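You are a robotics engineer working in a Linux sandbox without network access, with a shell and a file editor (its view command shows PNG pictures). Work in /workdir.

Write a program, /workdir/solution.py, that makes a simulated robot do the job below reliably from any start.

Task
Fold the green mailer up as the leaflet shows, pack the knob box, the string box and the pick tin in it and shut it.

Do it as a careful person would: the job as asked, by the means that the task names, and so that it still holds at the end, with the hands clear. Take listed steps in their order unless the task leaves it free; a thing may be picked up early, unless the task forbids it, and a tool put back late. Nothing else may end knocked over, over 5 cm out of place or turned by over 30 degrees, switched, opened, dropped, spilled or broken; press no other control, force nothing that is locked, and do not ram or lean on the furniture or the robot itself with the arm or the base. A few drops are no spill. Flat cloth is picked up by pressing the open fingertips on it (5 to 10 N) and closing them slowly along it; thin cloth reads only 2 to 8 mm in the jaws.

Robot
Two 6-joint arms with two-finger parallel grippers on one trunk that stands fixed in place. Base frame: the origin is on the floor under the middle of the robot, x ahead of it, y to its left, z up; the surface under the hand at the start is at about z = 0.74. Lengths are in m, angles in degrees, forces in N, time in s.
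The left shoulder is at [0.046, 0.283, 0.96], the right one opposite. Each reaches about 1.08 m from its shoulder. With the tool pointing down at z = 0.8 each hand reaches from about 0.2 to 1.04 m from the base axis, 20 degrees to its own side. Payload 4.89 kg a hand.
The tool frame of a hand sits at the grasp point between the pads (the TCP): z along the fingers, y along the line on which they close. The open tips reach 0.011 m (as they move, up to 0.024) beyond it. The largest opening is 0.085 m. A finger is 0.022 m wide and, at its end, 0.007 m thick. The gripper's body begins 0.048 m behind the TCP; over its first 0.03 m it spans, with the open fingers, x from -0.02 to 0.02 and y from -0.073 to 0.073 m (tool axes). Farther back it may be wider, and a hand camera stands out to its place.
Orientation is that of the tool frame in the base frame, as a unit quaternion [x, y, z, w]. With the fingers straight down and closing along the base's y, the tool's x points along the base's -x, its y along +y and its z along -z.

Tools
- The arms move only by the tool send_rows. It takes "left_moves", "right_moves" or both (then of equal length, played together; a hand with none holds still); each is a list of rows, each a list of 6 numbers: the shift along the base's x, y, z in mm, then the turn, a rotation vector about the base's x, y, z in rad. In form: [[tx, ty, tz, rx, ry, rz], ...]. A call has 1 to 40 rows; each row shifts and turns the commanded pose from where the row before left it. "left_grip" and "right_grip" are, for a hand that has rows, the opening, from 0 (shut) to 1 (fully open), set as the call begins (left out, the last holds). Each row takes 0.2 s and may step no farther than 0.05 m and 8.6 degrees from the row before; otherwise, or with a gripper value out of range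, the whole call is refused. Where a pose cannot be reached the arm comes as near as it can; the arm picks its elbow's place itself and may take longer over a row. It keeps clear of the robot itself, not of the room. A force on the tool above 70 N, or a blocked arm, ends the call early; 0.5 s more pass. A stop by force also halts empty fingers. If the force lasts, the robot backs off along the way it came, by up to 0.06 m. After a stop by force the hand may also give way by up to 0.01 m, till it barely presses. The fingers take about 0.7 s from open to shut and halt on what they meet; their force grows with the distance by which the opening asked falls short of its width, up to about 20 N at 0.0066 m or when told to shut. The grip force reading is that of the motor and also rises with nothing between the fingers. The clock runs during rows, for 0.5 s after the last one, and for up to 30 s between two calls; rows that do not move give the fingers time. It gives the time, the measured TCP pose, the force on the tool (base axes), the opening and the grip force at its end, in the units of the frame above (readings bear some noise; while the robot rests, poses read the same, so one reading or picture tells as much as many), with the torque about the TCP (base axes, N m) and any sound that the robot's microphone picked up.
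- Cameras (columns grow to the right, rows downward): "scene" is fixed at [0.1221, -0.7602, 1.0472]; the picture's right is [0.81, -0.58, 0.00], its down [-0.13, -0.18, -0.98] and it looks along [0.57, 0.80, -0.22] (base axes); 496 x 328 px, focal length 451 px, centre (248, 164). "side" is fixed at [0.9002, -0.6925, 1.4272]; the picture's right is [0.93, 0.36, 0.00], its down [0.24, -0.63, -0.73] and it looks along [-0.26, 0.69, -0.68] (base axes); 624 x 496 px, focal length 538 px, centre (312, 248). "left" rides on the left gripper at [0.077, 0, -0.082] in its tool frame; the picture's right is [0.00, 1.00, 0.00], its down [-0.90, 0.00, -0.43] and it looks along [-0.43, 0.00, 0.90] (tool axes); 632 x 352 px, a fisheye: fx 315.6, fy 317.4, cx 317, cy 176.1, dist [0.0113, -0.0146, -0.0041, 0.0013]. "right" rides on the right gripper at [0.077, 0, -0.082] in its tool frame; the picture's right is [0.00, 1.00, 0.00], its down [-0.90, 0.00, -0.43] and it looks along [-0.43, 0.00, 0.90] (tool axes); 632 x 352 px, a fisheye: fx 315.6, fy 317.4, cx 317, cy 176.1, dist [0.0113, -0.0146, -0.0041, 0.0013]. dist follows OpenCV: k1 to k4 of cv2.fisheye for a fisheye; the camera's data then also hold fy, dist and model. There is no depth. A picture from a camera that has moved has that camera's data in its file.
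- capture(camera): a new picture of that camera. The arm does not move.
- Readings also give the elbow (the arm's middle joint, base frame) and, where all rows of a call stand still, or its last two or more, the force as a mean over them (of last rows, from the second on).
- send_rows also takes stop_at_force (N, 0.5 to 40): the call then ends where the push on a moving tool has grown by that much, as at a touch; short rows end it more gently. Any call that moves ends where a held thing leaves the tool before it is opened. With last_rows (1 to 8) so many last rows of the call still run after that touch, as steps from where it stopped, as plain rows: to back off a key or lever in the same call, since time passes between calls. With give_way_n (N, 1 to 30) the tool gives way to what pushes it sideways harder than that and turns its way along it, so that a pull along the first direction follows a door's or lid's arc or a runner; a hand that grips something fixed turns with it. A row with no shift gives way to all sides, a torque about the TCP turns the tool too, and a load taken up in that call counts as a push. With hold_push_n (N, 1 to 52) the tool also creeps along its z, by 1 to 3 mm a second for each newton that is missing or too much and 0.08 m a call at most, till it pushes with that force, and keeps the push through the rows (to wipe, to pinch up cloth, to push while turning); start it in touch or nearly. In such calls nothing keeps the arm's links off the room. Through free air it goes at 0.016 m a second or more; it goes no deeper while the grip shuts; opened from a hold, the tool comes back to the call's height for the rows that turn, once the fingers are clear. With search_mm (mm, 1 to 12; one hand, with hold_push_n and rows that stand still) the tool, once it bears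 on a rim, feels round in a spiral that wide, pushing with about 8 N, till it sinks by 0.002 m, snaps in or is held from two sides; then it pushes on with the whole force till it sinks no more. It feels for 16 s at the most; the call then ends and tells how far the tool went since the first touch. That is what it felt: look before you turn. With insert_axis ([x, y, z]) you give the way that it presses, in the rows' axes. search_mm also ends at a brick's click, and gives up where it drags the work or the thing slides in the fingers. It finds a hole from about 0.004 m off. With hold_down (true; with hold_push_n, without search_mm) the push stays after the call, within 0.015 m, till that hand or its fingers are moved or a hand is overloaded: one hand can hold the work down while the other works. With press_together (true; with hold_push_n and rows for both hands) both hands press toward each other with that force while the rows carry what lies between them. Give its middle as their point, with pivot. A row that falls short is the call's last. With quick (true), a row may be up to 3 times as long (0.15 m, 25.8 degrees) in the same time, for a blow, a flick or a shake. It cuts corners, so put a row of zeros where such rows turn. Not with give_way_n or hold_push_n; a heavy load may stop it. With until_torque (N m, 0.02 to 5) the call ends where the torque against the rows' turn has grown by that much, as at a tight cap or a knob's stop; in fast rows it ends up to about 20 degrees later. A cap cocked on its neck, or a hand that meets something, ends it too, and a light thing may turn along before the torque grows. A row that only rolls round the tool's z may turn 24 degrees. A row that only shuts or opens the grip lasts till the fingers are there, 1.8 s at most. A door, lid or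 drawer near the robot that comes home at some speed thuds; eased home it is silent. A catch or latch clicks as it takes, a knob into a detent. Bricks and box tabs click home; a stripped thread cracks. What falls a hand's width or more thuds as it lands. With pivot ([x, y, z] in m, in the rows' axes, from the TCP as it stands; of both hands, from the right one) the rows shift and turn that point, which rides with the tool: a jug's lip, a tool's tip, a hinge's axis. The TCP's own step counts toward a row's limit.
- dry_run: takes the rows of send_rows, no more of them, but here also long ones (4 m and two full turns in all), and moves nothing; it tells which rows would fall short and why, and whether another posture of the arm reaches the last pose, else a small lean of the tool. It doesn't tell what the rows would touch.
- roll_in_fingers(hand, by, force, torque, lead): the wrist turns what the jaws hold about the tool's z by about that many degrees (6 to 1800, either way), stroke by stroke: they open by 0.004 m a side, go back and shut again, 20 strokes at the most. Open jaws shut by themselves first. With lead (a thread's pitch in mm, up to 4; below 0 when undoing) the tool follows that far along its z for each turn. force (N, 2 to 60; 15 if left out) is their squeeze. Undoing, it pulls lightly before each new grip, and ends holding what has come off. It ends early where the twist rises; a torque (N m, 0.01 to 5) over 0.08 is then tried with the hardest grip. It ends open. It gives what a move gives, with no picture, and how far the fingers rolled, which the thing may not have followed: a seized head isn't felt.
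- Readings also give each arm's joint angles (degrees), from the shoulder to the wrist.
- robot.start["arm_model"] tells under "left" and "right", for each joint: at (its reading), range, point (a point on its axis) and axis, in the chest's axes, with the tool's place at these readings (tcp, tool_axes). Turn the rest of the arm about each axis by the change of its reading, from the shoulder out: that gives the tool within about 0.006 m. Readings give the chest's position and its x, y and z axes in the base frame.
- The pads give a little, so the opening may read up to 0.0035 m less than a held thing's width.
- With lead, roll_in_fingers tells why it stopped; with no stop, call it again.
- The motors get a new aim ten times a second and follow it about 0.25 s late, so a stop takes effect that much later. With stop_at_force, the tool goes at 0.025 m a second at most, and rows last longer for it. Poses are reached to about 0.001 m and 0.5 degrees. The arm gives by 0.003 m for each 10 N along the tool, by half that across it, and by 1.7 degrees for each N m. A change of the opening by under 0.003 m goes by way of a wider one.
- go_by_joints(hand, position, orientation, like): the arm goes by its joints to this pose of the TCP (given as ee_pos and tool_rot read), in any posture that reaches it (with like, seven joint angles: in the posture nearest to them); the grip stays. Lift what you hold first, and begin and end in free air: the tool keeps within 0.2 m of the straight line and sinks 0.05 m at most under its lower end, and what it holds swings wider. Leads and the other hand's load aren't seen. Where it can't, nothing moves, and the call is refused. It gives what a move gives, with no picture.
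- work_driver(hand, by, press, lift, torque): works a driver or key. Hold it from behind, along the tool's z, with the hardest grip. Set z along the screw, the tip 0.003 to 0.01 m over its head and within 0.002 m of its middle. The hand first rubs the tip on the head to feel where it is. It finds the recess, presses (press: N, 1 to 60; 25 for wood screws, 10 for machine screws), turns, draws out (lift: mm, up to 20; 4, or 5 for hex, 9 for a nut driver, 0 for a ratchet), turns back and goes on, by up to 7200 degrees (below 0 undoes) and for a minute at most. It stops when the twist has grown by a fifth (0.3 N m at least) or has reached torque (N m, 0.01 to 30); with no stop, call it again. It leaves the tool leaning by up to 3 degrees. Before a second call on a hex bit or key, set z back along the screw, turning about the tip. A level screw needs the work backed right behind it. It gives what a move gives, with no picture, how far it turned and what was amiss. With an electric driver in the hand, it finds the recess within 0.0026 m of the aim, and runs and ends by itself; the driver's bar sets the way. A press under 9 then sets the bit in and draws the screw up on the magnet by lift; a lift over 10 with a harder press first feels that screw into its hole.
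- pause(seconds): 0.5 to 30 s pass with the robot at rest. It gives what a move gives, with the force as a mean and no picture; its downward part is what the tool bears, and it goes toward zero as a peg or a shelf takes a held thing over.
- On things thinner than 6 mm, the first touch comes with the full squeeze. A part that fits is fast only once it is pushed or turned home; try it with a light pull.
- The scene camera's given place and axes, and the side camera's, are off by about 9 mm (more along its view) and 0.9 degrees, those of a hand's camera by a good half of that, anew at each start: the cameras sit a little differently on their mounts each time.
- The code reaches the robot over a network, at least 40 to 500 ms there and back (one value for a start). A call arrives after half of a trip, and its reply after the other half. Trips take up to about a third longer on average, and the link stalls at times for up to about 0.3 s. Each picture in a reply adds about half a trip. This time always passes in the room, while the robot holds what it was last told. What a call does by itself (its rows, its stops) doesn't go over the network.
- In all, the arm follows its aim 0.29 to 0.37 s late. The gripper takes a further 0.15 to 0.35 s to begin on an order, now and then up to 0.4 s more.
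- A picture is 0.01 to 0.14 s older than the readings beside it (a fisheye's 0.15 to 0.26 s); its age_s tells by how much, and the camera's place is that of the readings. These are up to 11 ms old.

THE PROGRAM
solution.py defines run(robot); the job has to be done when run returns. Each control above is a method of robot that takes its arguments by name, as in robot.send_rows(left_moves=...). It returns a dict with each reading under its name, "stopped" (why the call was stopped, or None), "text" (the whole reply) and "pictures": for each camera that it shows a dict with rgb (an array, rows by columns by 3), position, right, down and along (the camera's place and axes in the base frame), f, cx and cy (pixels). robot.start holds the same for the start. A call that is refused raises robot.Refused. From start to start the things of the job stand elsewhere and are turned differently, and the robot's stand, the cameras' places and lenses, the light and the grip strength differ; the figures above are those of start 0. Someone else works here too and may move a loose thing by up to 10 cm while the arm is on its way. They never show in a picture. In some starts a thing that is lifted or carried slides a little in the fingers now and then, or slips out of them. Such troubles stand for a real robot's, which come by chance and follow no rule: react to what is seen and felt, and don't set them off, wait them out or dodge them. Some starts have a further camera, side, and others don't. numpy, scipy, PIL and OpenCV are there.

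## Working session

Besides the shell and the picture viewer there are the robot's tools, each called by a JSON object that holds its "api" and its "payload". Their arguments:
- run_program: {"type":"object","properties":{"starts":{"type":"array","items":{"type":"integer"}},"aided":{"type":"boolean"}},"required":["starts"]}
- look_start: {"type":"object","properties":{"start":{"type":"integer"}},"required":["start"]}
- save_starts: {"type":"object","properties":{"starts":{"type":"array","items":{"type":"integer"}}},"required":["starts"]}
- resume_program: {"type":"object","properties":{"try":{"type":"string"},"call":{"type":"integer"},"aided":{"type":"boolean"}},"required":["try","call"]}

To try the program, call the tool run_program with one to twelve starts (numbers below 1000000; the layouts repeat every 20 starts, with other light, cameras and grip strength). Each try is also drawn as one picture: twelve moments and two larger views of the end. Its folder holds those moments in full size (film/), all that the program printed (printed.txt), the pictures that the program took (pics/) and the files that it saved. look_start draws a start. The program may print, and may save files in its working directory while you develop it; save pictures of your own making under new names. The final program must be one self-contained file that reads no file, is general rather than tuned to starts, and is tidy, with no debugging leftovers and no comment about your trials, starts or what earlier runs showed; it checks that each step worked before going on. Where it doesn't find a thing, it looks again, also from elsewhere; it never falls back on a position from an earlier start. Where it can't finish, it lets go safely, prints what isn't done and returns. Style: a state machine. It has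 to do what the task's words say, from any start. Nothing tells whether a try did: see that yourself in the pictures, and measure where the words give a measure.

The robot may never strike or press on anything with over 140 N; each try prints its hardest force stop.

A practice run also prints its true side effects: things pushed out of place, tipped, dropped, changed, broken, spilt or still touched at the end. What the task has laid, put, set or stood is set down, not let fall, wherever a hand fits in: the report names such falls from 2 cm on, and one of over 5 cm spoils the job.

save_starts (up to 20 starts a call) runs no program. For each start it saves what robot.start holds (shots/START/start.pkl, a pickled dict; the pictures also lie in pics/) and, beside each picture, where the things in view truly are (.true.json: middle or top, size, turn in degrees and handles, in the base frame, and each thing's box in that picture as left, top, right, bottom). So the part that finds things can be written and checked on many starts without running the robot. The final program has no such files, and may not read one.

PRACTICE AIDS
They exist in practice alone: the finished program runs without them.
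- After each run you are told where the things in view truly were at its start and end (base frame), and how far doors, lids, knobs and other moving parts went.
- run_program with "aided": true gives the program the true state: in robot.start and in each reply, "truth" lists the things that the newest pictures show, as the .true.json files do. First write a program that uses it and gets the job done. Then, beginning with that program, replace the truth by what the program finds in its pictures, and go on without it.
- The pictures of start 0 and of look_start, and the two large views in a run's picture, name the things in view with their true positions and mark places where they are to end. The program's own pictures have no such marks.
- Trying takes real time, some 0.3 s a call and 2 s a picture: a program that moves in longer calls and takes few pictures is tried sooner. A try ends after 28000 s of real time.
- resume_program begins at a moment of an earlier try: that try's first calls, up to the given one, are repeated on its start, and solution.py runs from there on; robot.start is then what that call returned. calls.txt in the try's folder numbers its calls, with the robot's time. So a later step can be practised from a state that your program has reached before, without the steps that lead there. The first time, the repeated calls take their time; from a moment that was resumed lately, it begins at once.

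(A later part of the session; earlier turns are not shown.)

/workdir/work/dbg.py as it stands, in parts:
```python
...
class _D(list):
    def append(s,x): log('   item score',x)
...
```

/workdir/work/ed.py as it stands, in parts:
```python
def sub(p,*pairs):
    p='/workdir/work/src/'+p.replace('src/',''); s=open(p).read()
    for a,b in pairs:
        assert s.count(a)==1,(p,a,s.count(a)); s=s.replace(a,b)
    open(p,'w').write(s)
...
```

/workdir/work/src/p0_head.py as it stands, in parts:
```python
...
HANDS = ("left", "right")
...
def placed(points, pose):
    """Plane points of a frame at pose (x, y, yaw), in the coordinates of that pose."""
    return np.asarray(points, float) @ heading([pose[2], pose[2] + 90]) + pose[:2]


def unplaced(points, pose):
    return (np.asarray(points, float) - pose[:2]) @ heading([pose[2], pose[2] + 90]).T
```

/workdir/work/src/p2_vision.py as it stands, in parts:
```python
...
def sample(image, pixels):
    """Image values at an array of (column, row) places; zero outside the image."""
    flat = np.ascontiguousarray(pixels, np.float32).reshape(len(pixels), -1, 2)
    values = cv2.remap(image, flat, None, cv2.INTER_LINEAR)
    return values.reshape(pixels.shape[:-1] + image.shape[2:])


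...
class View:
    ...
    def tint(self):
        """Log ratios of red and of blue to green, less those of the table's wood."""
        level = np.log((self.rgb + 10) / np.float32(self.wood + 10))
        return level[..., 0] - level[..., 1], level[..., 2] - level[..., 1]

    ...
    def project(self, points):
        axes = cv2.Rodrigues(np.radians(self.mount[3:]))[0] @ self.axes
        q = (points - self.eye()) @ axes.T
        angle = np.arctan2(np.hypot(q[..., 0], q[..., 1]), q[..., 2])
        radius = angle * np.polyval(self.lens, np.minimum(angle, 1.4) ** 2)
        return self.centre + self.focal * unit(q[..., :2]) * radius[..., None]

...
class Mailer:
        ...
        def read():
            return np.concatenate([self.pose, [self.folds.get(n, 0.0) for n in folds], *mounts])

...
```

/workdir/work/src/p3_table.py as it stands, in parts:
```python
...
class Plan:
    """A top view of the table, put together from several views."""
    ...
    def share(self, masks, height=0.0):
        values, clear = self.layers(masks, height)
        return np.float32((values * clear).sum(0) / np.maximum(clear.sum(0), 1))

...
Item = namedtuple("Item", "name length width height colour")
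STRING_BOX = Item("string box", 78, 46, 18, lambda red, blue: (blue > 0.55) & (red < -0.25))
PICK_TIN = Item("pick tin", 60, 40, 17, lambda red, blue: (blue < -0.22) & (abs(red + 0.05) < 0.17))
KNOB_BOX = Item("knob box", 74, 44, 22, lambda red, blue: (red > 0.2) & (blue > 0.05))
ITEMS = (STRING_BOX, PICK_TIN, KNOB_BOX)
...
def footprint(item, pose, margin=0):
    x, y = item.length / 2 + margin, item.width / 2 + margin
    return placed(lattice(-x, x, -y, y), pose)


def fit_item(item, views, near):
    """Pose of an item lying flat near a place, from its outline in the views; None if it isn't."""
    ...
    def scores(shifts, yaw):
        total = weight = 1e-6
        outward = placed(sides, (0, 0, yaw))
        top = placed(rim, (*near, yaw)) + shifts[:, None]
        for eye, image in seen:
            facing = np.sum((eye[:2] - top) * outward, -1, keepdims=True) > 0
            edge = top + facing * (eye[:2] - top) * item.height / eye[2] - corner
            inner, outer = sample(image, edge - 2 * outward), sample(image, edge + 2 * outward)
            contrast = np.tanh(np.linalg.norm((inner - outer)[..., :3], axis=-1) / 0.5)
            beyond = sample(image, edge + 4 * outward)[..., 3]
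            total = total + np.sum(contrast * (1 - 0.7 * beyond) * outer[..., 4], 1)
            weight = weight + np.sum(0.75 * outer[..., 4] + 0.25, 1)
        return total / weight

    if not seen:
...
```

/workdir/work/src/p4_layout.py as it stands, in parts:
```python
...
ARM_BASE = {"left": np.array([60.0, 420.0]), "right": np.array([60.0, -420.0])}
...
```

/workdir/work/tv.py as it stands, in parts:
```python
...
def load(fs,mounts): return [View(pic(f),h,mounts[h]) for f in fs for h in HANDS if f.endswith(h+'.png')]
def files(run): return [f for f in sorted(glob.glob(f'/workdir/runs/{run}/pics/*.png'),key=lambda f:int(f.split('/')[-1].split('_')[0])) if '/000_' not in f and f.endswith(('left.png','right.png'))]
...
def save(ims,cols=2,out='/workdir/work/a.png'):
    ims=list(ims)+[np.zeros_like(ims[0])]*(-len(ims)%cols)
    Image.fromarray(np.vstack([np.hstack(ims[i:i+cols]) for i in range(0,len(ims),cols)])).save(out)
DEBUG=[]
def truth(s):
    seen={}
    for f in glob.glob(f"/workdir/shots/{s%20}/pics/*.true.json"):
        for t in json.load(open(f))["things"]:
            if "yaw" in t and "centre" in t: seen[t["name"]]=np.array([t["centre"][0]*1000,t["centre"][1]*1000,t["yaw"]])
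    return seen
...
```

{"api": "save_starts", "payload": {"starts": [400,401,402,403,404,405,406,407,408,409,410,411,412,413,414,415,416,417,418,419]}}

```text
shots/400: start.pkl, pics/000_scene.true.json, pics/000_right.true.json, pics/000_left.true.json, pics/000_side.true.json
shots/401: start.pkl, pics/000_scene.true.json, pics/000_right.true.json, pics/000_left.true.json, pics/000_side.true.json
shots/402: start.pkl, pics/000_scene.true.json, pics/000_right.true.json, pics/000_left.true.json, pics/000_side.true.json
shots/403: start.pkl, pics/000_scene.true.json, pics/000_right.true.json, pics/000_left.true.json, pics/000_side.true.json
shots/404: start.pkl, pics/000_scene.true.json, pics/000_right.true.json, pics/000_left.true.json, pics/000_side.true.json
shots/405: start.pkl, pics/000_scene.true.json, pics/000_right.true.json, pics/000_left.true.json, pics/000_side.true.json
shots/406: start.pkl, pics/000_scene.true.json, pics/000_right.true.json, pics/000_left.true.json, pics/000_side.true.json
shots/407: start.pkl, pics/000_scene.true.json, pics/000_right.true.json, pics/000_left.true.json, pics/000_side.true.json
shots/408: start.pkl, pics/000_scene.true.json, pics/000_right.true.json, pics/000_left.true.json, pics/000_side.true.json
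shots/409: start.pkl, pics/000_scene.true.json, pics/000_right.true.json, pics/000_left.true.json, pics/000_side.true.json
shots/410: start.pkl, pics/000_scene.true.json, pics/000_right.true.json, pics/000_left.true.json, pics/000_side.true.json
shots/411: start.pkl, pics/000_scene.true.json, pics/000_right.true.json, pics/000_left.true.json, pics/000_side.true.json
shots/412: start.pkl, pics/000_scene.true.json, pics/000_right.true.json, pics/000_left.true.json, pics/000_side.true.json
shots/413: start.pkl, pics/000_scene.true.json, pics/000_right.true.json, pics/000_left.true.json, pics/000_side.true.json
shots/414: start.pkl, pics/000_scene.true.json, pics/000_right.true.json, pics/000_left.true.json, pics/000_side.true.json
shots/415: start.pkl, pics/000_scene.true.json, pics/000_right.true.json, pics/000_left.true.json, pics/000_side.true.json
shots/416: start.pkl, pics/000_scene.true.json, pics/000_right.true.json, pics/000_left.true.json, pics/000_side.true.json
shots/417: start.pkl, pics/000_scene.true.json, pics/000_right.true.json, pics/000_left.true.json, pics/000_side.true.json
shots/418: start.pkl, pics/000_scene.true.json, pics/000_right.true.json, pics/000_left.true.json, pics/000_side.true.json
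shots/419: start.pkl, pics/000_scene.true.json, pics/000_right.true.json, pics/000_left.true.json, pics/000_side.true.json
```

```bash
cd /workdir/work; cat > t1.py <<'E'
from tv import *
import os
Z={h:np.zeros(6) for h in HANDS}
sets={}
for d in sorted(glob.glob('/workdir/runs/04[0-4]_start*')):
    r=d.split('/')[-1]; s=int(r.split('start')[1])
    if len(files(r))>=6: sets[s]=files(r)[:6]
pickle.dump(sets,open('sets.pkl','wb'))
tiles={i:[] for i in ITEMS}; rows={i:[] for i in ITEMS}
allsets=[(s,fs) for s,fs in sets.items()]+[(int(d),[f'/workdir/shots/{d}/pics/000_left.png']) for d in os.listdir('/workdir/shots')]
for s,fs in allsets:
    T=truth(s)
    for v in load(fs,Z):
        red,blue=v.tint()
        for it in ITEMS:
            P=footprint(it,T[it.name],-8); px=v.project(np.c_[P,np.full(len(P),it.height)])
            if sample(v.clear,px).min()<1: continue
            c=sample(np.float32(it.colour(red,blue)),px).mean()
            p=T[it.name]; g=np.dstack([*np.meshgrid(p[0]+np.arange(-64,64,2),p[1]+np.arange(-64,64,2)),np.full((64,64),it.height)])
            rows[it].append((c,np.median(sample(red,px)),np.median(sample(blue,px)),s)); tiles[it].append(sample(v.rgb,v.project(g)).clip(0,255).astype(np.uint8))
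ims=[]
np.set_printoptions(precision=2)
for it in ITEMS:
    R=np.array(rows[it]); print(it.name,len(R)); print(np.percentile(R[:,:3],[2,5,15,50,85,95,98],axis=0).T)
    o=np.argsort(R[:,0]); ims+=[tiles[it][k] for k in list(o[:64])+list(o[64::len(o)//17][:16])]; ims+=[ims[0]*0]*(-len(ims)%16)
save(ims,16)
E
python t1.py
```

```text
string box 183
[[ 0.    0.09  0.45  0.79  0.95  0.98  0.99]
 [-0.59 -0.56 -0.52 -0.43 -0.3  -0.24 -0.18]
 [ 0.34  0.45  0.54  0.65  0.74  0.77  0.8 ]]
pick tin 167
[[ 0.17  0.56  0.79  0.99  1.    1.    1.  ]
 [-0.13 -0.1  -0.05  0.01  0.03  0.03  0.04]
 [-0.8  -0.78 -0.75 -0.66 -0.41 -0.25 -0.11]]
knob box 174
[[0.2  0.33 0.48 0.85 0.97 1.   1.  ]
 [0.13 0.19 0.35 0.62 0.78 0.86 0.9 ]
 [0.   0.02 0.07 0.14 0.24 0.29 0.3 ]]
```

View /workdir/work/a.png

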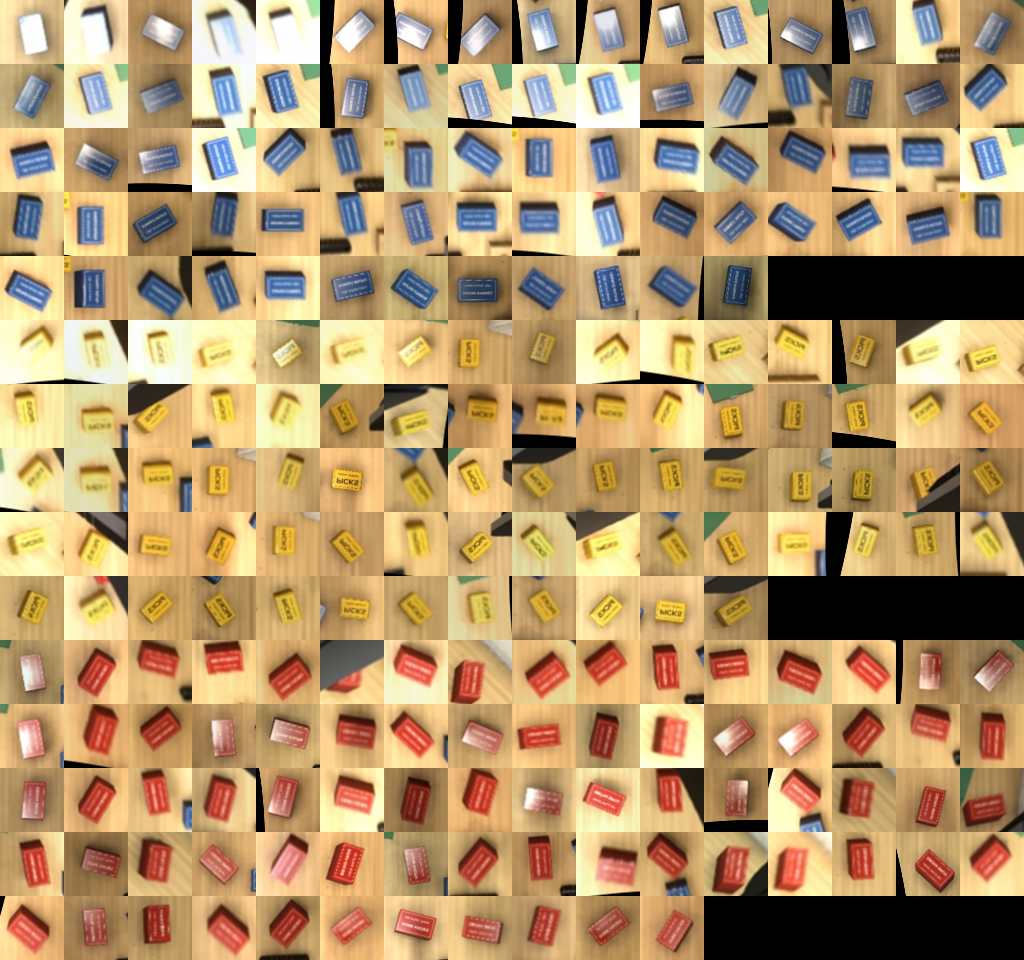

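```bash
cd /workdir/work; cat ed.py; cat > e1.py <<'E'
from ed import *
sub('p3_table.py',
("(blue > 0.55) & (red < -0.25))","blue > np.maximum(0.72 + red, 0.3 - 0.4 * red))"),
("(red > 0.2) & (blue > 0.05))","(red > 0.2) & (blue > 0.15 - 0.4 * red))"),
('''        total = weight = 1e-6
        outward = placed(sides, (0, 0, yaw))
''','''        """Contrast along the outline in the better half of the views; glare may spoil the others."""
        outward, each = placed(sides, (0, 0, yaw)), []
'''),
('''            total = total + np.sum(contrast * (1 - 0.7 * beyond) * outer[..., 4], 1)
            weight = weight + np.sum(0.75 * outer[..., 4] + 0.25, 1)
        return total / weight
''','''            each.append(np.sum(contrast * (1 - 0.7 * beyond) * outer[..., 4], 1)
                        / np.sum(0.75 * outer[..., 4] + 0.25, 1))
        return np.sort(each, 0)[len(each) // 2:].mean(0)
'''))
E
python e1.py; cat > t2.py <<'E'
from tv import *
Z={h:np.zeros(6) for h in HANDS}
sets=pickle.load(open('sets.pkl','rb')); sets[1202]=files('044_start202')[6:12]; sets[2202]=files('044_start202')[12:18]
for s,fs in sets.items():
    T=truth(s); V=load(fs,Z); P=Plan(V); out=[]
    for item in ITEMS:
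        colour = P.share([item.colour(*view.tint()) for view in V], item.height * 0.8)
        spot = ndimage.gaussian_filter(colour, 4) - 1.5 * ndimage.gaussian_filter(colour, 12); o=[]
        for _ in range(3):
            _, best, _, (c, r) = cv2.minMaxLoc(spot)
            if best>0.03:
                DEBUG.clear(); fit_item(item,V,P.grid[r,c]); tr=np.linalg.norm(P.grid[r,c]-T[item.name][:2])<25
                if DEBUG: o.append(('*' if tr else '')+f'{best*100:.0f}/{DEBUG[0][0]*100:.0f}/{DEBUG[0][1]*100:.0f}')
            cv2.circle(spot,(c,r),10,0,-1)
        out.append(' '.join(o).ljust(28))
    print(s,'|'.join(out))
E
python t2.py
```

```text
def sub(p,*pairs):
    p='/workdir/work/src/'+p.replace('src/',''); s=open(p).read()
    for a,b in pairs:
        assert s.count(a)==1,(p,a,s.count(a)); s=s.replace(a,b)
    open(p,'w').write(s)
def cut(p,a,b,new):
    p='/workdir/work/src/'+p.replace('src/',''); s=open(p).read(); assert s.count(a)==1,(a,s.count(a))
    i=s.index(a); j=s.index(b,i+1) if b else len(s); open(p,'w').write(s[:i]+new+s[j:])
100 *51/82/92 14/41/78 13/43/43 |*51/67/85 5/30/45 4/54/12   |*42/70/88 21/41/94 5/33/47  
102 *41/74/69 12/50/66 7/47/51  |*44/56/92 9/19/14 8/29/18   |*50/76/93 13/44/52 10/48/92 
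103 *43/78/86 20/64/87          |*51/50/89 4/29/61 4/32/6    |*44/70/95 13/40/90 13/48/78 
109 *51/75/93 16/42/51 13/39/50 |*50/54/98 12/29/76 6/40/65  |*47/69/95 16/46/83          
112 *23/66/76 10/48/68 4/32/58  |*51/49/91 6/27/76 5/31/56   |*50/76/94 20/40/68 15/42/67 
114 *49/69/91 19/56/77 8/35/78  |*49/55/98 8/40/77 4/50/13   |*40/70/94 18/70/94 5/31/64  
101 *50/84/81 17/61/63 9/34/53  |*51/60/96 7/38/14 6/34/6    |*37/85/91 19/62/88 5/38/2   
104 *49/74/94 14/38/51 14/41/55 |*50/55/94 6/26/12 5/43/8    |*46/67/82 17/40/56 4/43/51  
106 *42/72/77 22/69/78          |*53/51/98 6/30/70 4/39/5    |*43/79/96 18/61/83          
107 *39/69/84 15/60/79          |*50/58/100 6/29/66 4/32/68  |*51/75/94 15/44/78 11/41/82 
110 *48/75/91 17/49/80 11/33/62 |*47/57/96 11/41/96 4/42/21  |*47/70/96 17/37/72 10/41/77 
111 *48/71/82 15/40/81 7/35/62  |*50/55/95 12/24/74 5/33/18  |*41/68/93 16/44/84 8/37/68  
105 *46/74/82 21/46/81 6/40/65  |*54/60/94 5/26/72 4/41/7    |*51/87/94 15/46/85 9/52/63  
108 *49/82/90 17/43/59 11/38/54 |*40/51/85 7/37/65 6/54/20   |*51/81/93 14/38/69 12/47/56 
113 *50/77/88 27/55/63 10/37/57 |*49/57/95 4/43/6 4/43/60    |*37/72/93 16/53/76          
115 *46/62/86 15/43/80 14/38/73 |*42/35/90 7/49/17 4/30/69   |*47/64/97 11/47/80 9/40/56  
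116 *48/74/85 15/39/49 14/42/47 |*27/50/98 4/45/7 4/24/67    |*42/63/93 18/37/69 11/34/79 
117 *42/83/90 23/78/89          |*51/56/95 11/32/69 6/40/5   |*51/81/94 17/47/78 12/40/82 
118 *50/74/89 15/51/76 12/41/70 |*50/56/97 4/38/8 4/31/73    |*41/64/96 14/39/72 11/41/81 
119 *48/73/79 17/46/48 12/37/53 |*45/54/96 4/39/4 4/36/2     |*48/68/90 13/52/83          
201 *49/85/87 18/38/82 17/47/43 |*50/50/92 9/49/20 6/27/54   |*43/73/91 17/34/56 6/33/58  
202 *21/56/63 6/37/38 3/34/38   |23/53/59 14/36/30 *7/38/26  |*44/78/92 19/42/52 6/33/66  
203 *49/81/90 16/42/80 4/34/56  |*52/53/97 7/29/70 6/44/5    |*44/77/97 20/39/60 10/37/37 
204 *49/91/90 14/56/64 14/47/55 |*35/66/90 4/37/15 4/37/72   |*45/84/91 19/46/54          
205 *45/73/92 13/40/51 13/55/74 |*53/53/98 6/22/70 4/57/7    |*50/81/97 15/50/61 11/40/35 
206 *39/80/91 18/52/85          |*51/63/95 8/36/58 8/36/59   |*45/69/95 15/67/91 4/35/60  
209 *47/64/75 12/38/54 12/33/74 |*44/40/95 6/28/73 5/40/51   |*44/67/97 13/46/83 4/54/84  
210 *50/70/93 15/37/87 13/42/76 |*51/44/95 5/43/9 5/50/11    |*50/73/90 17/46/56 11/33/77 
211 *49/71/82 16/40/77 6/38/54  |*50/56/96 10/27/78 8/44/6   |*44/76/94 16/45/60 7/35/59  
215 *50/81/89 16/44/74 13/42/70 |*54/49/98 9/42/7 6/28/68    |*48/79/93 14/41/61 6/40/48  
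216 *48/79/81 15/44/48 14/44/80 |*32/54/83 4/40/61 4/46/4    |*39/74/96 16/36/83 8/41/53  
217 *35/75/80 15/57/71 4/41/47  |*50/56/99 6/31/66 5/31/57   |*45/70/89 13/40/67 12/35/59 
1202 *15/52/53 6/36/58           |*19/39/28 10/60/33 9/32/52  |*44/79/95 15/39/54 3/39/53  
2202 *14/49/55 4/34/53           |*21/40/32 *6/39/28 6/32/19  |*47/78/89 17/42/57 7/44/50  
```

```bash
cd /workdir/work; grep PIC ../runs/044_start202/log.txt | cut -c1-200 | grep tin; cat > t1.py <<'E'
from tv import *
Z={h:np.zeros(6) for h in HANDS}
fs=files('044_start202'); T=truth(202); print(T['pick tin']); ims=[]; item=PICK_TIN
p=T['pick tin']; g=np.dstack([*np.meshgrid(p[0]+np.arange(-200,200,2),p[1]+np.arange(-200,200,2)),np.full((200,200),14)])
for k in range(3):
    V=load(fs[6*k:6*k+6],Z); P=Plan(V)
    colour = P.share([item.colour(*view.tint()) for view in V], item.height * 0.8)
    spot = ndimage.gaussian_filter(colour, 4) - 1.5 * ndimage.gaussian_filter(colour, 12)
    for _ in range(3):
        _, best, _, (c, r) = cv2.minMaxLoc(spot); print(k,round(best,2),P.grid[r,c]-p[:2]); cv2.circle(spot,(c,r),10,0,-1)
    if k<2:
        print([v.wood for v in V])
        ims+=[sample(v.rgb,v.project(g)).clip(0,255).astype(np.uint8) for v in V]
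        ims+=[np.dstack([sample(np.float32(item.colour(*v.tint())),v.project(g))*255]*3).astype(np.uint8) for v in V]
save(ims,6)
E
python t1.py
```

```text
3 PIC left green mailer[721. -76. 741.  75.   0.] knob box[ 962. -126.  751.  -82.    0.] string box[679. 175. 749.  74.   0.] pick tin[913.  27. 748. -16.   0.]
[913.  27. -16.]
0 0.23 [  -1. -535.]
0 0.14 [-25.   1.]
0 0.07 [15. -3.]
[array([173.4, 156.5, 118.4], dtype=float32), array([161.3, 147.8, 116.6], dtype=float32), array([210.1, 178.8, 118.9], dtype=float32), array([230.5, 193.1, 133.9], dtype=float32), array([199.3, 173.7, 120. ], dtype=float32), array([177.1, 159.9, 120.1], dtype=float32)]
1 0.19 [-5.  1.]
1 0.1 [  -1. -535.]
1 0.09 [ -41. -571.]
[array([174.5, 156.8, 117.6], dtype=float32), array([142.8, 126. ,  94.6], dtype=float32), array([178.8, 154.5, 111.1], dtype=float32), array([215.5, 180.5, 122.9], dtype=float32), array([180.8, 157.3, 107.8], dtype=float32), array([198.2, 167.4, 121.9], dtype=float32)]
2 0.21 [-17.   5.]
2 0.06 [ 19. -15.]
2 0.06 [ -93. -519.]
```

View /workdir/work/a.png

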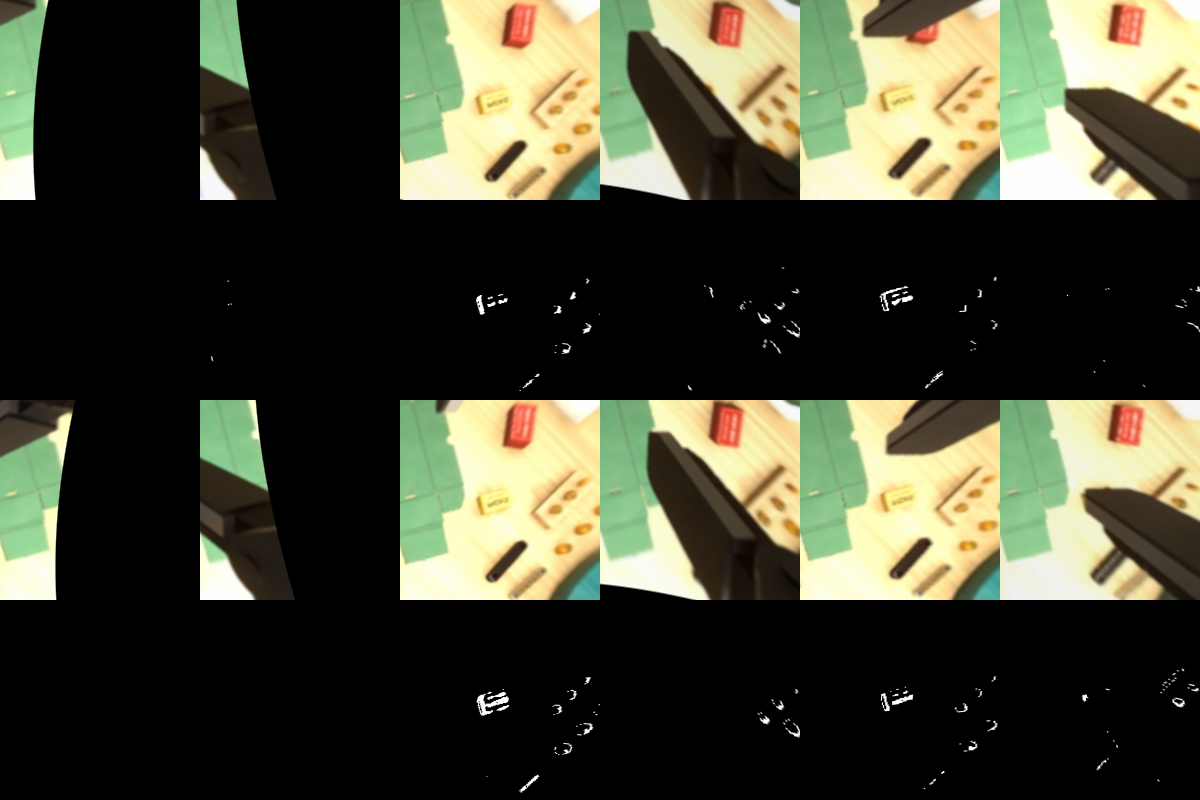

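```bash
cd /workdir/work; cat src/p4_layout.py; awk '/pack the string/{p=1} p' ../runs/044_start205/log.txt | cut -c1-260 | head -24
```

```text
# ---------------------------------------------------------------- planning the work place

PIVOT = np.array([0.0, 35.0])
NEEDS_TABLE = np.array([(x, y) for s in (1, -1)
                        for x, y in ((250 * s, -45), (250 * s, 10), (230 * s, 50), (145 * s, -115),
                                     (45 * s, -145), (145 * s, 190), (85 * s, 295))])
NEEDS_ROOM = np.vstack([lattice(-365, 365, -65, 25), lattice(-300, 300, -60, 60),
                        lattice(-245, 245, -135, 135), lattice(-160, 160, -150, 290),
                        lattice(-90, 90, 290, 345)])
BEST_WORK_POSE = np.array([495.0, -150.0, -86.0])
ARM_BASE = {"left": np.array([60.0, 420.0]), "right": np.array([60.0, -420.0])}
ARM_REACH = 945

# Places for two fingertips. On these small panels the table hardly resists a turn.
SPOT_PAIRS = (((-196, 0), (196, 0)), ((-117, -79), (112, 165)), ((117, -79), (-112, 165)))


def choose_spots(yaw, turn, limit=54):
    """Spots for the left and right hand, and how much of the turn they allow with uncrossed arms."""
    options = []
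    for pair in SPOT_PAIRS:
        for left, right in (pair, pair[::-1]):
            dx, dy = np.subtract(left, right)
            slant = wrap(np.degrees(np.arctan2(dy, dx)) + yaw - 90)
            if abs(slant) < limit:
                part = np.clip(slant + turn, -limit, limit) - slant
                options.append((abs(turn - part) + 0.01 * abs(slant + part / 2), (left, right), part))
    return min(options)[1:]


def pose_about(pivot, yaw):
    return np.array([*(pivot - placed(PIVOT, (0, 0, yaw))), yaw])


def between(start, end):
    """Poses of the blank on its way from one pose to another."""
    a, b = placed(PIVOT, start), placed(PIVOT, end)
    count = 2 + int(max(np.linalg.norm(b - a) / 15, abs(end[2] - start[2]) / 5))
    return [pose_about(a + (b - a) * t, start[2] + (end[2] - start[2]) * t)
            for t in np.linspace(0, 1, count)]


def within_reach(place, slack=0):
    return np.linalg.norm(place[:2] - ARM_BASE["left"]) < ARM_REACH + slack


def too_close(hand, place, least):
    """By how much the place is nearer than that to the arm's base."""
    return max(0, least - np.linalg.norm(place - ARM_BASE[hand]))


class Layout:
    """The table's edges and the things on it that have to stay where they are."""

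    def __init__(self, plan, blank, items):
        self.plan, self.corner = Plan([]), plan.find_corner(blank)
        ours = self.distance_to([placed(lattice(-230, 230, -115, 270, 4)[
            SHAPE.panel_at(lattice(-230, 230, -115, 270, 4)) != 255], blank)]) < 16
        ours |= self.distance_to([footprint(item, pose) for item, pose in items.items()]) < 22
        taken = ~plan.bare_wood() & ~ours & (self.inset(plan.grid) > 16)
        labels, _ = ndimage.label(taken)
        taken &= np.bincount(labels.ravel())[labels] > 8
        self.room = self.distance_to([plan.grid[taken]])
        self.headroom = self.distance_to([plan.grid[ndimage.binary_opening(taken, disc(21))]])

    def distance_to(self, point_sets):
        marks = np.ones(self.plan.grid.shape[:2], np.uint8)
        for points in point_sets:
            cells = np.rint((points - Plan.CORNER) / Plan.CELL).astype(int)
            cells = cells[np.all((cells >= 0) & (cells < Plan.SIZE), 1)]
            marks[cells[:, 1], cells[:, 0]] = 0
        return np.float32(Plan.CELL) * np.minimum(cv2.distanceTransform(marks, cv2.DIST_L2, 5), 250)

    def inset(self, points):
        return unplaced(points, self.corner).min(-1)

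    def least(self, distances, points):
        return 1000 - self.plan.at(1000 - distances, points).max()

    def in_the_way(self, gap, points, blank):
        """Whether the points come close to a thing, and closer than the blank already lies."""
        return self.least(gap, points) < min(9, self.least(gap, placed(SHAPE.points, blank)) - 1)

    def work_pose(self, items):
        """A pose for the blank with its lid away from the robot and room for both hands."""
        gaps = [self.distance_to([footprint(item, pose)]) for item, pose in items.items()]
        poses = np.array([(*shift, turn) for shift in lattice(-90, 180, -180, 200, 10)
                          for turn in range(-40, 41, 4)]) + BEST_WORK_POSE
        costs = np.linalg.norm((poses - BEST_WORK_POSE) * [1, 0.4, 7], axis=1)
        best = (np.inf, None)
        for cost, pose in zip(np.sort(costs), poses[np.argsort(costs)]):
            if cost >= best[0]:
                break
            if self.inset(placed(NEEDS_TABLE, pose)).min() < 10:
                continue
            zone = placed(NEEDS_ROOM, pose)
            if self.least(self.room, zone) > 15:
                cost += (45 * sum(self.least(gap, zone) < 12 for gap in gaps)
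                         + 4 * too_close("left", placed((-500, -50), pose), 325)
                         + 4 * too_close("right", placed((200, -170), pose), 270))
                best = min(best, (cost, tuple(pose)))
        if best[1] is None:
            raise StepFailed("no room to fold the mailer was found")
        return np.array(best[1])

    def route(self, start, goal, items):
        """Poses by which the blank slides to a free place, turns there and slides to the goal."""
        gaps = [self.distance_to([footprint(item, pose)]) for item, pose in items.items()]
        turn = wrap(goal[2] - start[2])
        ends, results = [placed(PIVOT, start), placed(PIVOT, goal)], []
        for via in np.vstack([ends, ends[1] + lattice(-90, 90, -120, 60, 20)]):
            for by in (turn, turn - 360 * np.sign(turn))[:1 + int(abs(turn) > 140)]:
                stations = [pose_about(place, goal[2] - left)
                            for place, left in ((ends[0], by), (via, by), (via, 0), (ends[1], 0))]
                swept = self.swept(stations)
                cost = (sum(np.linalg.norm(via - end) for end in ends) + 2 * abs(by)
                        + 40 * max(0, -10 - self.inset(swept).min())
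                        + 200 * max(0, 20 - self.least(self.room, swept))
                        + 400 * sum(self.in_the_way(gap, swept, start) for gap in gaps))
                results.append((cost, stations))
        return min(results, key=lambda result: result[0])[1]

    @staticmethod
    def swept(stations):
        return np.vstack([placed(SHAPE.points[SHAPE.cut], pose)
                          for a, b in zip(stations, stations[1:]) for pose in between(a, b)])

    def nearer_place(self, item, items, work_pose):
        """A place within the left arm's reach to which the item can be drawn over free wood."""
        pose = items[item]
        taken = [footprint(other, items[other]) for other in items if other != item]
        room = np.minimum(self.room, self.distance_to(taken + [placed(SHAPE.points, work_pose)]))

        def cost(place):
            way = np.vstack([footprint(item, (*p, pose[2])) for p in np.linspace(pose[:2], place, 6)[1:]])
            return np.linalg.norm(place - pose[:2]) - 10 * min(40, self.least(room, way))

        return min(ARM_BASE["left"] + (ARM_REACH - 5) * heading(np.arange(-60, 30, 0.5)), key=cost)

    def parking_pose(self, item, items, keep_free, work_pose):
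        """The nearest pose for the item to the left of the work that has room for the fingers."""
        others = [footprint(other, pose) for other, pose in items.items() if other != item]
        room = np.minimum(self.room, self.distance_to(others))
        unused = self.distance_to([keep_free])
        places = placed(lattice(-520, -200, -220, 360, 12), work_pose)
        costs = [np.linalg.norm(place - items[item][:2]) + 3 * too_close("left", place, 400) for place in places]
        for place in places[np.argsort(costs)]:
            pose = np.array([*place, work_pose[2] + 90])
            area = footprint(item, pose)
            if (place[0] > 400 and self.inset(area).min() > 40 and self.least(room, area) > 28
                    and self.least(unused, area) > 20 and self.least(self.headroom, area) > 50):
                return pose
        raise StepFailed(f"no free place for the {item.name} was found")
== 338 727s pack the string box 0
339 pack1483/watch_from_aside/inspect/release/press  R[29.  -6.8  6. ] F[-0.9  3.7 14.1] w0.1
340 pack1483/watch_from_aside/inspect/release/press  R[29.  -6.9  6.1] F[-0.4  1.2  9.2] w0.1
341 pack1483/watch_from_aside/inspect/release  R[157.7 -34.7  94. ] F[ 0.4  0.  -0.3] w0.1
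342 pack1483/watch_from_aside/inspect/settle  R[191.2 -31.4 124.1] F[ 0.1 -0.2 -0.2] w0.1
343 PIC right lT=87.6
  SEE 343 r [0.82, 0.84, 0.84] [ 1.1 -0.9  0.2] F=88 lFE=82(89) B=89
344 pack1483/watch_from_aside  R[270.8 -59.5 138.2] F[ 0.6 -0.5  0.1] w0.1
345 pack1486/pick L[-393.8  -40.2   92.5] F[-0.9  0.8  0.7] w61.6 
!! FAIL the left hand did not get where it was sent
346 back_off994 L[-393.5  -41.3   92.4] F[ 0. -0. -0.] w71.6 
347 back_off996 L[-228.4  -40.8   99.5] F[ 0.4 -0.2  0.3] w71.6 
348 back_off998/stand_by/settle L[-190.1  -29.5  124.4] F[-0.  -0.2 -0.3] w0.0 
349 back_off994  R[271.9 -60.9 139.6] F[ 0.1 -0.1 -0. ] w9.7
350 back_off996  R[230.9 -60.5 140.7] F[-0.5  0.3 -0.1] w9.7
351 back_off998/stand_by/settle  R[188.1 -31.5 124. ] F[-0.3  0.5  0.1] w0.0
== 351 764s pack the string box 1
352 PIC right
  SEE 352 r [0.8, 0.8, 0.81] [ 1.1 -1.2  0.2] F=88 lFE=82(89) B=89
353 pack1483/watch_from_aside  R[271.  -60.  140.8] F[ 0.8 -0.3  0.2] w0.0
354 pack1484/look_inside L[ -1.4 -21.  148.1] F[0.5 0.2 0.1] w0.0 
355 PIC left TF=43.4
356 pack1484/look_inside L[ -0.5 -34.1 138.5] F[ 0.7  0.9 -0.4] w0.0 
357 pack1486/pick L[-351.5  -28.1   94.8] F[ 0.8 -0.9  0.3] w62.0 
```

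```bash
cd /workdir/work; cat ik.py; grep -E "^ *345[ :.]" ../runs/044_start205/calls.txt | cut -c1-300; cat > t1.py <<'E'
from tv import *
for f in sorted(glob.glob('/workdir/work/src/p[5-7]*.py')): exec(compile(open(f).read(),f,'exec'))
S=pickle.load(open('/workdir/runs/044_start205/state_338.pkl','rb')); P=S['mailer']['pose']; print(P,S['items'],S['reading']['left_joint angles'])
for n,p in S['items'].items(): print(n,unplaced(p[:2],P),p[2]-P[2],np.linalg.norm(p[:2]-ARM_BASE['left']))
S=pickle.load(open('/workdir/runs/044_start205/state_351.pkl','rb')); print(S['reading']['left_joint angles'])
E
python t1.py; grep -n "FAIL" -B1 ../runs/044_start205/log.txt | cut -c1-200 | grep -v FAIL | grep -v '^--'; cat ../runs/044_start205/printed.txt
```

```text
from tv import *
exec(open('src/p5_arms.py').read())
from scipy.optimize import least_squares
S=pickle.load(open('/workdir/shots/0/start.pkl','rb'))['arm_model']
def fk(h,q):
    m=S[h]; R=np.eye(3); t=np.zeros(3); P=[]
    for a,p,ax,x in zip(m['at'],m['point'],m['axis'],q):
        r=cv2.Rodrigues(np.radians(x-a)*np.array(ax))[0]; P.append(R@p+t); t=t+R@(p-r@p); R=R@r
    return (R@m['tcp']+t)*1000+[0,0,220],Rotation.from_matrix(R@np.array(m['tool_axes']).T),np.array(P)*1000+[0,0,220]
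def ik(h,pose,tip,rot,q0=None):
    Z=Rotation.from_euler('z',pose[2],degrees=True); rot=Z*rot; p=Z.apply(tip)+[*pose[:2],0]-rot.apply([0,0,24])
    def f(x):
        a,b,_=fk(h,np.insert(x,2,0)); return np.r_[a-p,300*(b*rot.inv()).as_rotvec()]
    r=least_squares(f,np.delete(S[h]['at'],2) if q0 is None else q0); return r.x,round(np.linalg.norm(r.fun),1)
if __name__=='__main__':
  L=lambda a:Rotation.from_euler('y',a,degrees=True)*stance((0,-10))
  for pose in ((444,-109,-83),(456,-167,-85),(465,-72,-81),(497,-75,-91),(495,-150,-86),(468,-225,-86)):
    print(pose,*ik('left',pose,(-246,-7,27),L(-55)),'|',*ik('right',pose,(240,-8,10),L(55)))
  for h in HANDS:
    for e in ((0.14,-.99),(-.14,.99)):
      for lean in (0,22): print(h,e,lean,*ik(h,(0,0,0),(962,-126,9),stance(np.array(e)*lean,e)))
345 746.1 s send_rows
[ 481.  -118.5  -88. ] {'string box': array([422.8, 284.8,   4. ]), 'pick tin': array([803.7,  97.6,   4. ]), 'knob box': array([567.9, 183.2, 131. ])} [22.7, 7.9, 0.0, 130.7, 155.8, 81.5, 26.1]
string box [-405.1  -44. ] 91.98018070999753 387.1449154459403
pick tin [-204.6  330.1] 91.98018070999753 810.5779977523011
knob box [-298.4   97.5] 218.9801807099975 560.3933282362989
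[22.1, 7.4, 0.0, 131.4, 156.0, 80.9, 25.3]
398-345 pack1486/pick L[-393.8  -40.2   92.5] F[-0.9  0.8  0.7] w61.6 
414-358 pack1486/pick L[-395.   -37.8   91.7] F[-0.5  0.4  0. ] w62.0 
431-371 pack1486/pick L[-395.1  -31.1   91. ] F[ 0.   0.5 -0.7] w54.3 
448-384 pack1486/pick L[-353.4  -25.8   59.2] F[-0.2  0.4 -0.6] w62.3 
462-394 pack1486/pick L[-353.  -24.   57.] F[ 0.1  0.2 -0.5] w62.3 
476-404 pack1486/pick L[-385.1  -30.4   88.1] F[-0.6 -1.1  0.1] w54.5 
Could not pack the string box: the left hand did not get where it was sent.
Could not pack the string box: the left hand did not get where it was sent.
Could not pack the string box: the left hand did not get where it was sent.
Could not pack the string box: the left hand did not get where it was sent.
Could not take the hands away: the left hand did not get where it was sent.
Could not pack the string box: the left hand did not get where it was sent.
Could not take the hands away: the left hand did not get where it was sent.
Could not pack the string box: the left hand did not get where it was sent.
undone ['pack the string box']
```

```bash
cd /workdir/work; awk '/lock the right/{p=1} p' ../runs/044_start215/log.txt | grep -v "press \|back_off" | cut -c1-220 | sed -n '8,48p'; sed -n 75,190p src/p2_vision.py
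```

```text
217 PIC right F=86.5 lBE=88.6 B=80.5 LID=1.4
  SEE 217 r [0.91, 0.91, 0.85] [ 1.1 -1.   0.2] F=86(86) lFE=87(91) B=83(80) LID=-5(1) lBE=93(89)
218 fold_side1404/square_walls (lF[-3.  -1.1 32.4]) R[ 73.6 -68.8  49.1] F[0.1 0.2 0.1] w0.0
219 fold_side1404/square_walls (lF[-0.9 -0.4  2.9]) R[ 74.4 -61.7  48. ] F[-0.4 -0.4 -0.6] w0.0 stopped in row 6 (right hand): the force on the tool changed by as much as was asked; the commanded pose now lies on the row
220 fold_side1404/square_walls/renew_holds L[-32.1  -9.2   5.6] F[-4.5 -5.  34.2] w0.1 
221 fold_side1404/square_walls (lF[-4.7 -5.4 34.1]) R[190.8 -89.2  77.6] F[0.1 0.6 0.2] w0.0
222 fold_side1404/square_walls (lF[-3.8 -5.  34.1]) R[120.6  81.7 125.9] F[-0.3 -0.1 -0.3] w0.0
223 fold_side1404/square_walls/settle (lF[-4.  -4.8 34.5]) R[119.6  65.9 124.6] F[-0.2  0.  -0. ] w0.0
224 fold_side1404/square_walls (lF[-4.2 -5.2 34.6]) R[198.7  81.6 124.9] F[ 0.2 -0.1  0.1] w0.0
226 fold_side1404/square_walls/steady/inspect/settle (lF[-4.8  0.3 33.3]) R[190.8 -29.7 123.7] F[ 0.  -0.6 -0.1] w0.0
227 PIC right F=92.7 B=88.8
  SEE 227 r [0.92, 0.92, 0.82] [ 1.7 -0.9 -0.2] F=92(93) rFE=92(95) lFE=87(91) B=90(89) LID=-2(1) lBE=94(89)
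228 fold_side1406/lift_edge/hop (lF[-5.1 -0.2 33.5]) R[237.5 -24.6  10.3] F[ 0.2  0.4 -0.1] w0.0
229 fold_side1406/lift_edge/settle (lF[-4.6 -0.2 33.5]) R[237.4 -24.7   0.8] F[ 0.   0.1 -0.1] w0.0
235 fold_side1406/lift_edge (lF[-4.9 -0.1 33.4]) R[201.1 -24.5  50.5] F[2.4 0.3 1.5] w0.0
236 fold_side1406/lift_edge (lF[-4.5 -0.2 33.5]) R[236.3 -23.5  50.7] F[ 0.3 -0.1 -0.2] w0.0
237 fold_side1407/inspect/settle (lF[-4.1 -0.1 34. ]) R[189.4 -28.2 126.3] F[-0.2 -0.3  0.5] w0.0
238 PIC right
  SEE 238 r [0.82, 0.82, 0.84] [ 1.  -1.  -0.2] rFE=90(95) lFE=87(91) LID=-2(1) lBE=95(89) rI=18
239 fold_side1409 (lF[-3.4 -1.  35. ]) R[250.4  -8.9  39.9] F[ 1.  -0.1  0. ] w0.0
240 PIC right rI=21.8
241 fold_side1411 (lF[-3.4 -0.9 35.7]) R[180.1  -9.1  82.4] F[-0.2 -0.5 -0.3] w0.0
242 PIC right rI=24.5 rT=2.2 rO=38.1
243 fold_side1414 (lF[-3.1 -0.7 33.7]) R[115.4  -7.8  41.9] F[ 0.7 -0.5  0.9] w0.0
244 PIC right rT=1.0 rO=76.7 rI=22.1
245 fold_side1418 (lF[-2.6 -0.6 35. ]) R[124.1  -8.2  34.5] F[ 1.1  0.2 -0.5] w27.8
246 PIC right rO=87.5
247 fold_side1421 (lF[-3.  -0.6 34.8]) R[104.9  -6.3  25.9] F[16.4  1.7 15.8] w37.7
248 PIC right rT=80.0 rO=90.6 rFE=97.1 rI=30.9 rBE=96.9 F=91.1
249 fold_side1426 (lF[-3.5 -0.5 35.1]) R[104.8  -6.3  25.8] F[15.   1.4 15.3] w37.7
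250 PIC right
251 fold_side1426 (lF[-3.8 -0.9 35.2]) R[100.6  -6.4  25.2] F[2.2 6.  2.9] w37.3
252 PIC right rT=81.4 rO=89.4 rFE=95.1 rBE=90.1
253 fold_side1426 (lF[-3.4 -1.1 35.4]) R[99.2 -8.8 27.9] F[0.4 2.7 3. ] w35.2
254 PIC right rI=29.4
255 fold_side1426 (lF[-3.1 -1.  35.2]) R[99.6 -9.7 28. ] F[0.5 2.  2.5] w35.2
256 PIC right rT=80.3 rO=87.4 rI=31.1
257 fold_side1426 (lF[-2.7 -0.3 34.5]) R[99.3 -8.8 24.7] F[ 0.6 -5.3 22.6] w35.2
258 PIC right rT=94.2 rI=20.8
259 fold_side1426 (lF[-3.6 -0.4 35. ]) R[103.   -8.9  24.4] F[11.5 -0.6 13.9] w35.2
260 PIC right rT=98.2 rO=90.5 rBE=94.0
def on_panels(frames, owner, local):
    return frames[1][owner] + np.einsum("nij,nj->ni", frames[0][owner], local)


# ---------------------------------------------------------------- seeing the mailer

class Mailer:
    """Where the mailer is believed to be and how far each crease is folded."""

    def __init__(self, pose):
        self.pose = np.array(pose, float)
        self.folds = {}

    def frames(self):
        return SHAPE.frames(self.pose, self.folds)

    def fit(self, views, folds=(), mounts=(), without=()):
        """Move the belief onto the edges in the views; gives the share of edges that were found.

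        `folds` names the creases, and `mounts` the camera corrections, that are adjusted too.
        """
        def read():
            return np.concatenate([self.pose, [self.folds.get(n, 0.0) for n in folds], *mounts])

        def write(values):
            self.pose = values[:3].copy()
            self.folds.update(zip(folds, values[3:]))
            for k, mount in enumerate(mounts):
                mount[:] = values[3 + len(folds) + 6 * k:][:6]

        def misses(values, matches):
            write(values)
            frames = self.frames()
            return np.concatenate([np.sum((v.project(on_panels(frames, o, p)) - seen) * n, 1)
                                   for v, o, p, seen, n in matches])

        prior = values = read()
        spread = np.array([15, 15, 8] + [3] * len(folds) + [2, 2, 2, 0.3, 0.3, 0.3] * len(mounts))
        for span in (12, 7, 4, 2.5, 2.5):
            frames, matches, expected = self.frames(), [], 0
            for view in views:
                owner, local, pixels, normals = view.mailer_edges(frames, without)
                if len(owner):
                    shift, ok = view.green_ends(pixels, normals, span)
                    seen = pixels + normals * shift[:, None]
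                    matches.append((view, owner[ok], local[ok], seen[ok], normals[ok]))
                    expected += len(owner)
            if sum(len(m[1]) for m in matches) < 25:
                write(prior)
                return 0.0
            miss = misses(values, matches)
            slopes = np.array([(misses(values + d, matches) - miss) / 0.02
                               for d in 0.02 * np.eye(len(values))]).T
            step = np.zeros(len(values))
            for scale in np.geomspace(span, max(span / 8, 0.5), 6):
                weighted = slopes.T / (1 + ((miss + slopes @ step) / scale) ** 2)
                step = -np.linalg.solve(weighted @ slopes + np.diag(spread ** -2.0),
                                        weighted @ miss + (values - prior) / spread ** 2)
            values = values + step
            miss = misses(values, matches)
        return np.sum(abs(miss) < 1.5) / expected

    def measure(self, views, name, low, high):
        """Find a crease's angle by trying all in a range; tells whether its panels were seen."""
        before, borne, results = self.folds.get(name, 0.0), SHAPE.borne_by([name]), []
        for angle in np.arange(low, high + 1, 1.0 if len(borne) > 3 else 2.0):
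            self.folds[name] = angle
            frames, overall, own = self.frames(), 0.0, 0.0
            for view in views:
                owner, _, pixels, normals = view.mailer_edges(frames)
                if len(pixels):
                    shift, ok = view.green_ends(pixels, normals, 3)
                    merit = ok * np.exp(-(shift / 3) ** 2) - 0.3
                    overall += merit.sum()
                    own += merit[np.isin(owner, borne)].sum()
            results.append((overall, own, angle))
        _, score, angle = max(results)
        self.folds[name] = angle if score > 2 else before
        return score > 2

    def search(self, view, without=()):
        """Look for the mailer, folded as it is believed to be, all round its believed place."""
        frames = self.frames()
        owner, local, aside, _ = SHAPE.edges(frames, view.eye())
        keep = np.flatnonzero(~np.isin(owner, without))
        keep = keep[::1 + len(keep) // 90]
        probes = on_panels(frames, owner, local)[keep] + aside[keep] * np.array([-6, 6])[:, None, None]
        shifts, results = lattice(-120, 120, -120, 120), []
        for turn in range(-36, 37, 4):
            pose = self.pose + [0, 0, turn]
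            moved = np.repeat(probes[None], len(shifts), 0)
            moved[..., :2] = placed(unplaced(probes[..., :2], self.pose), pose) + shifts[:, None, None]
            green = sample(view.green, view.project(moved))
            score = np.sum(green[:, 0] * (1.3 - green[:, 1]), 1)
            results.append((score.max(), *(pose + [*shifts[score.argmax()], 0])))
        self.pose = np.array(max(results)[1:])

    def follow(self, views, without=()):
        """Bring the pose up to date, even if the mailer was moved; tells whether it was found."""
        score = self.fit(views, without=without)
        if score > 0.5:
            return True
        nearby = self.pose
        self.search(views[-1], without)
        found = self.fit(views, without=without)
        if found < score:
            self.pose = nearby
        return max(found, score) > 0.5

    def point(self, name, x, y):
        """Where a point of the flat blank on that panel now is, in mailer coordinates."""
        axes, origins = SHAPE.frames((0, 0, 0), self.folds)
        return origins[SHAPE.index[name]] + axes[SHAPE.index[name]] @ [x, y, 0]
```

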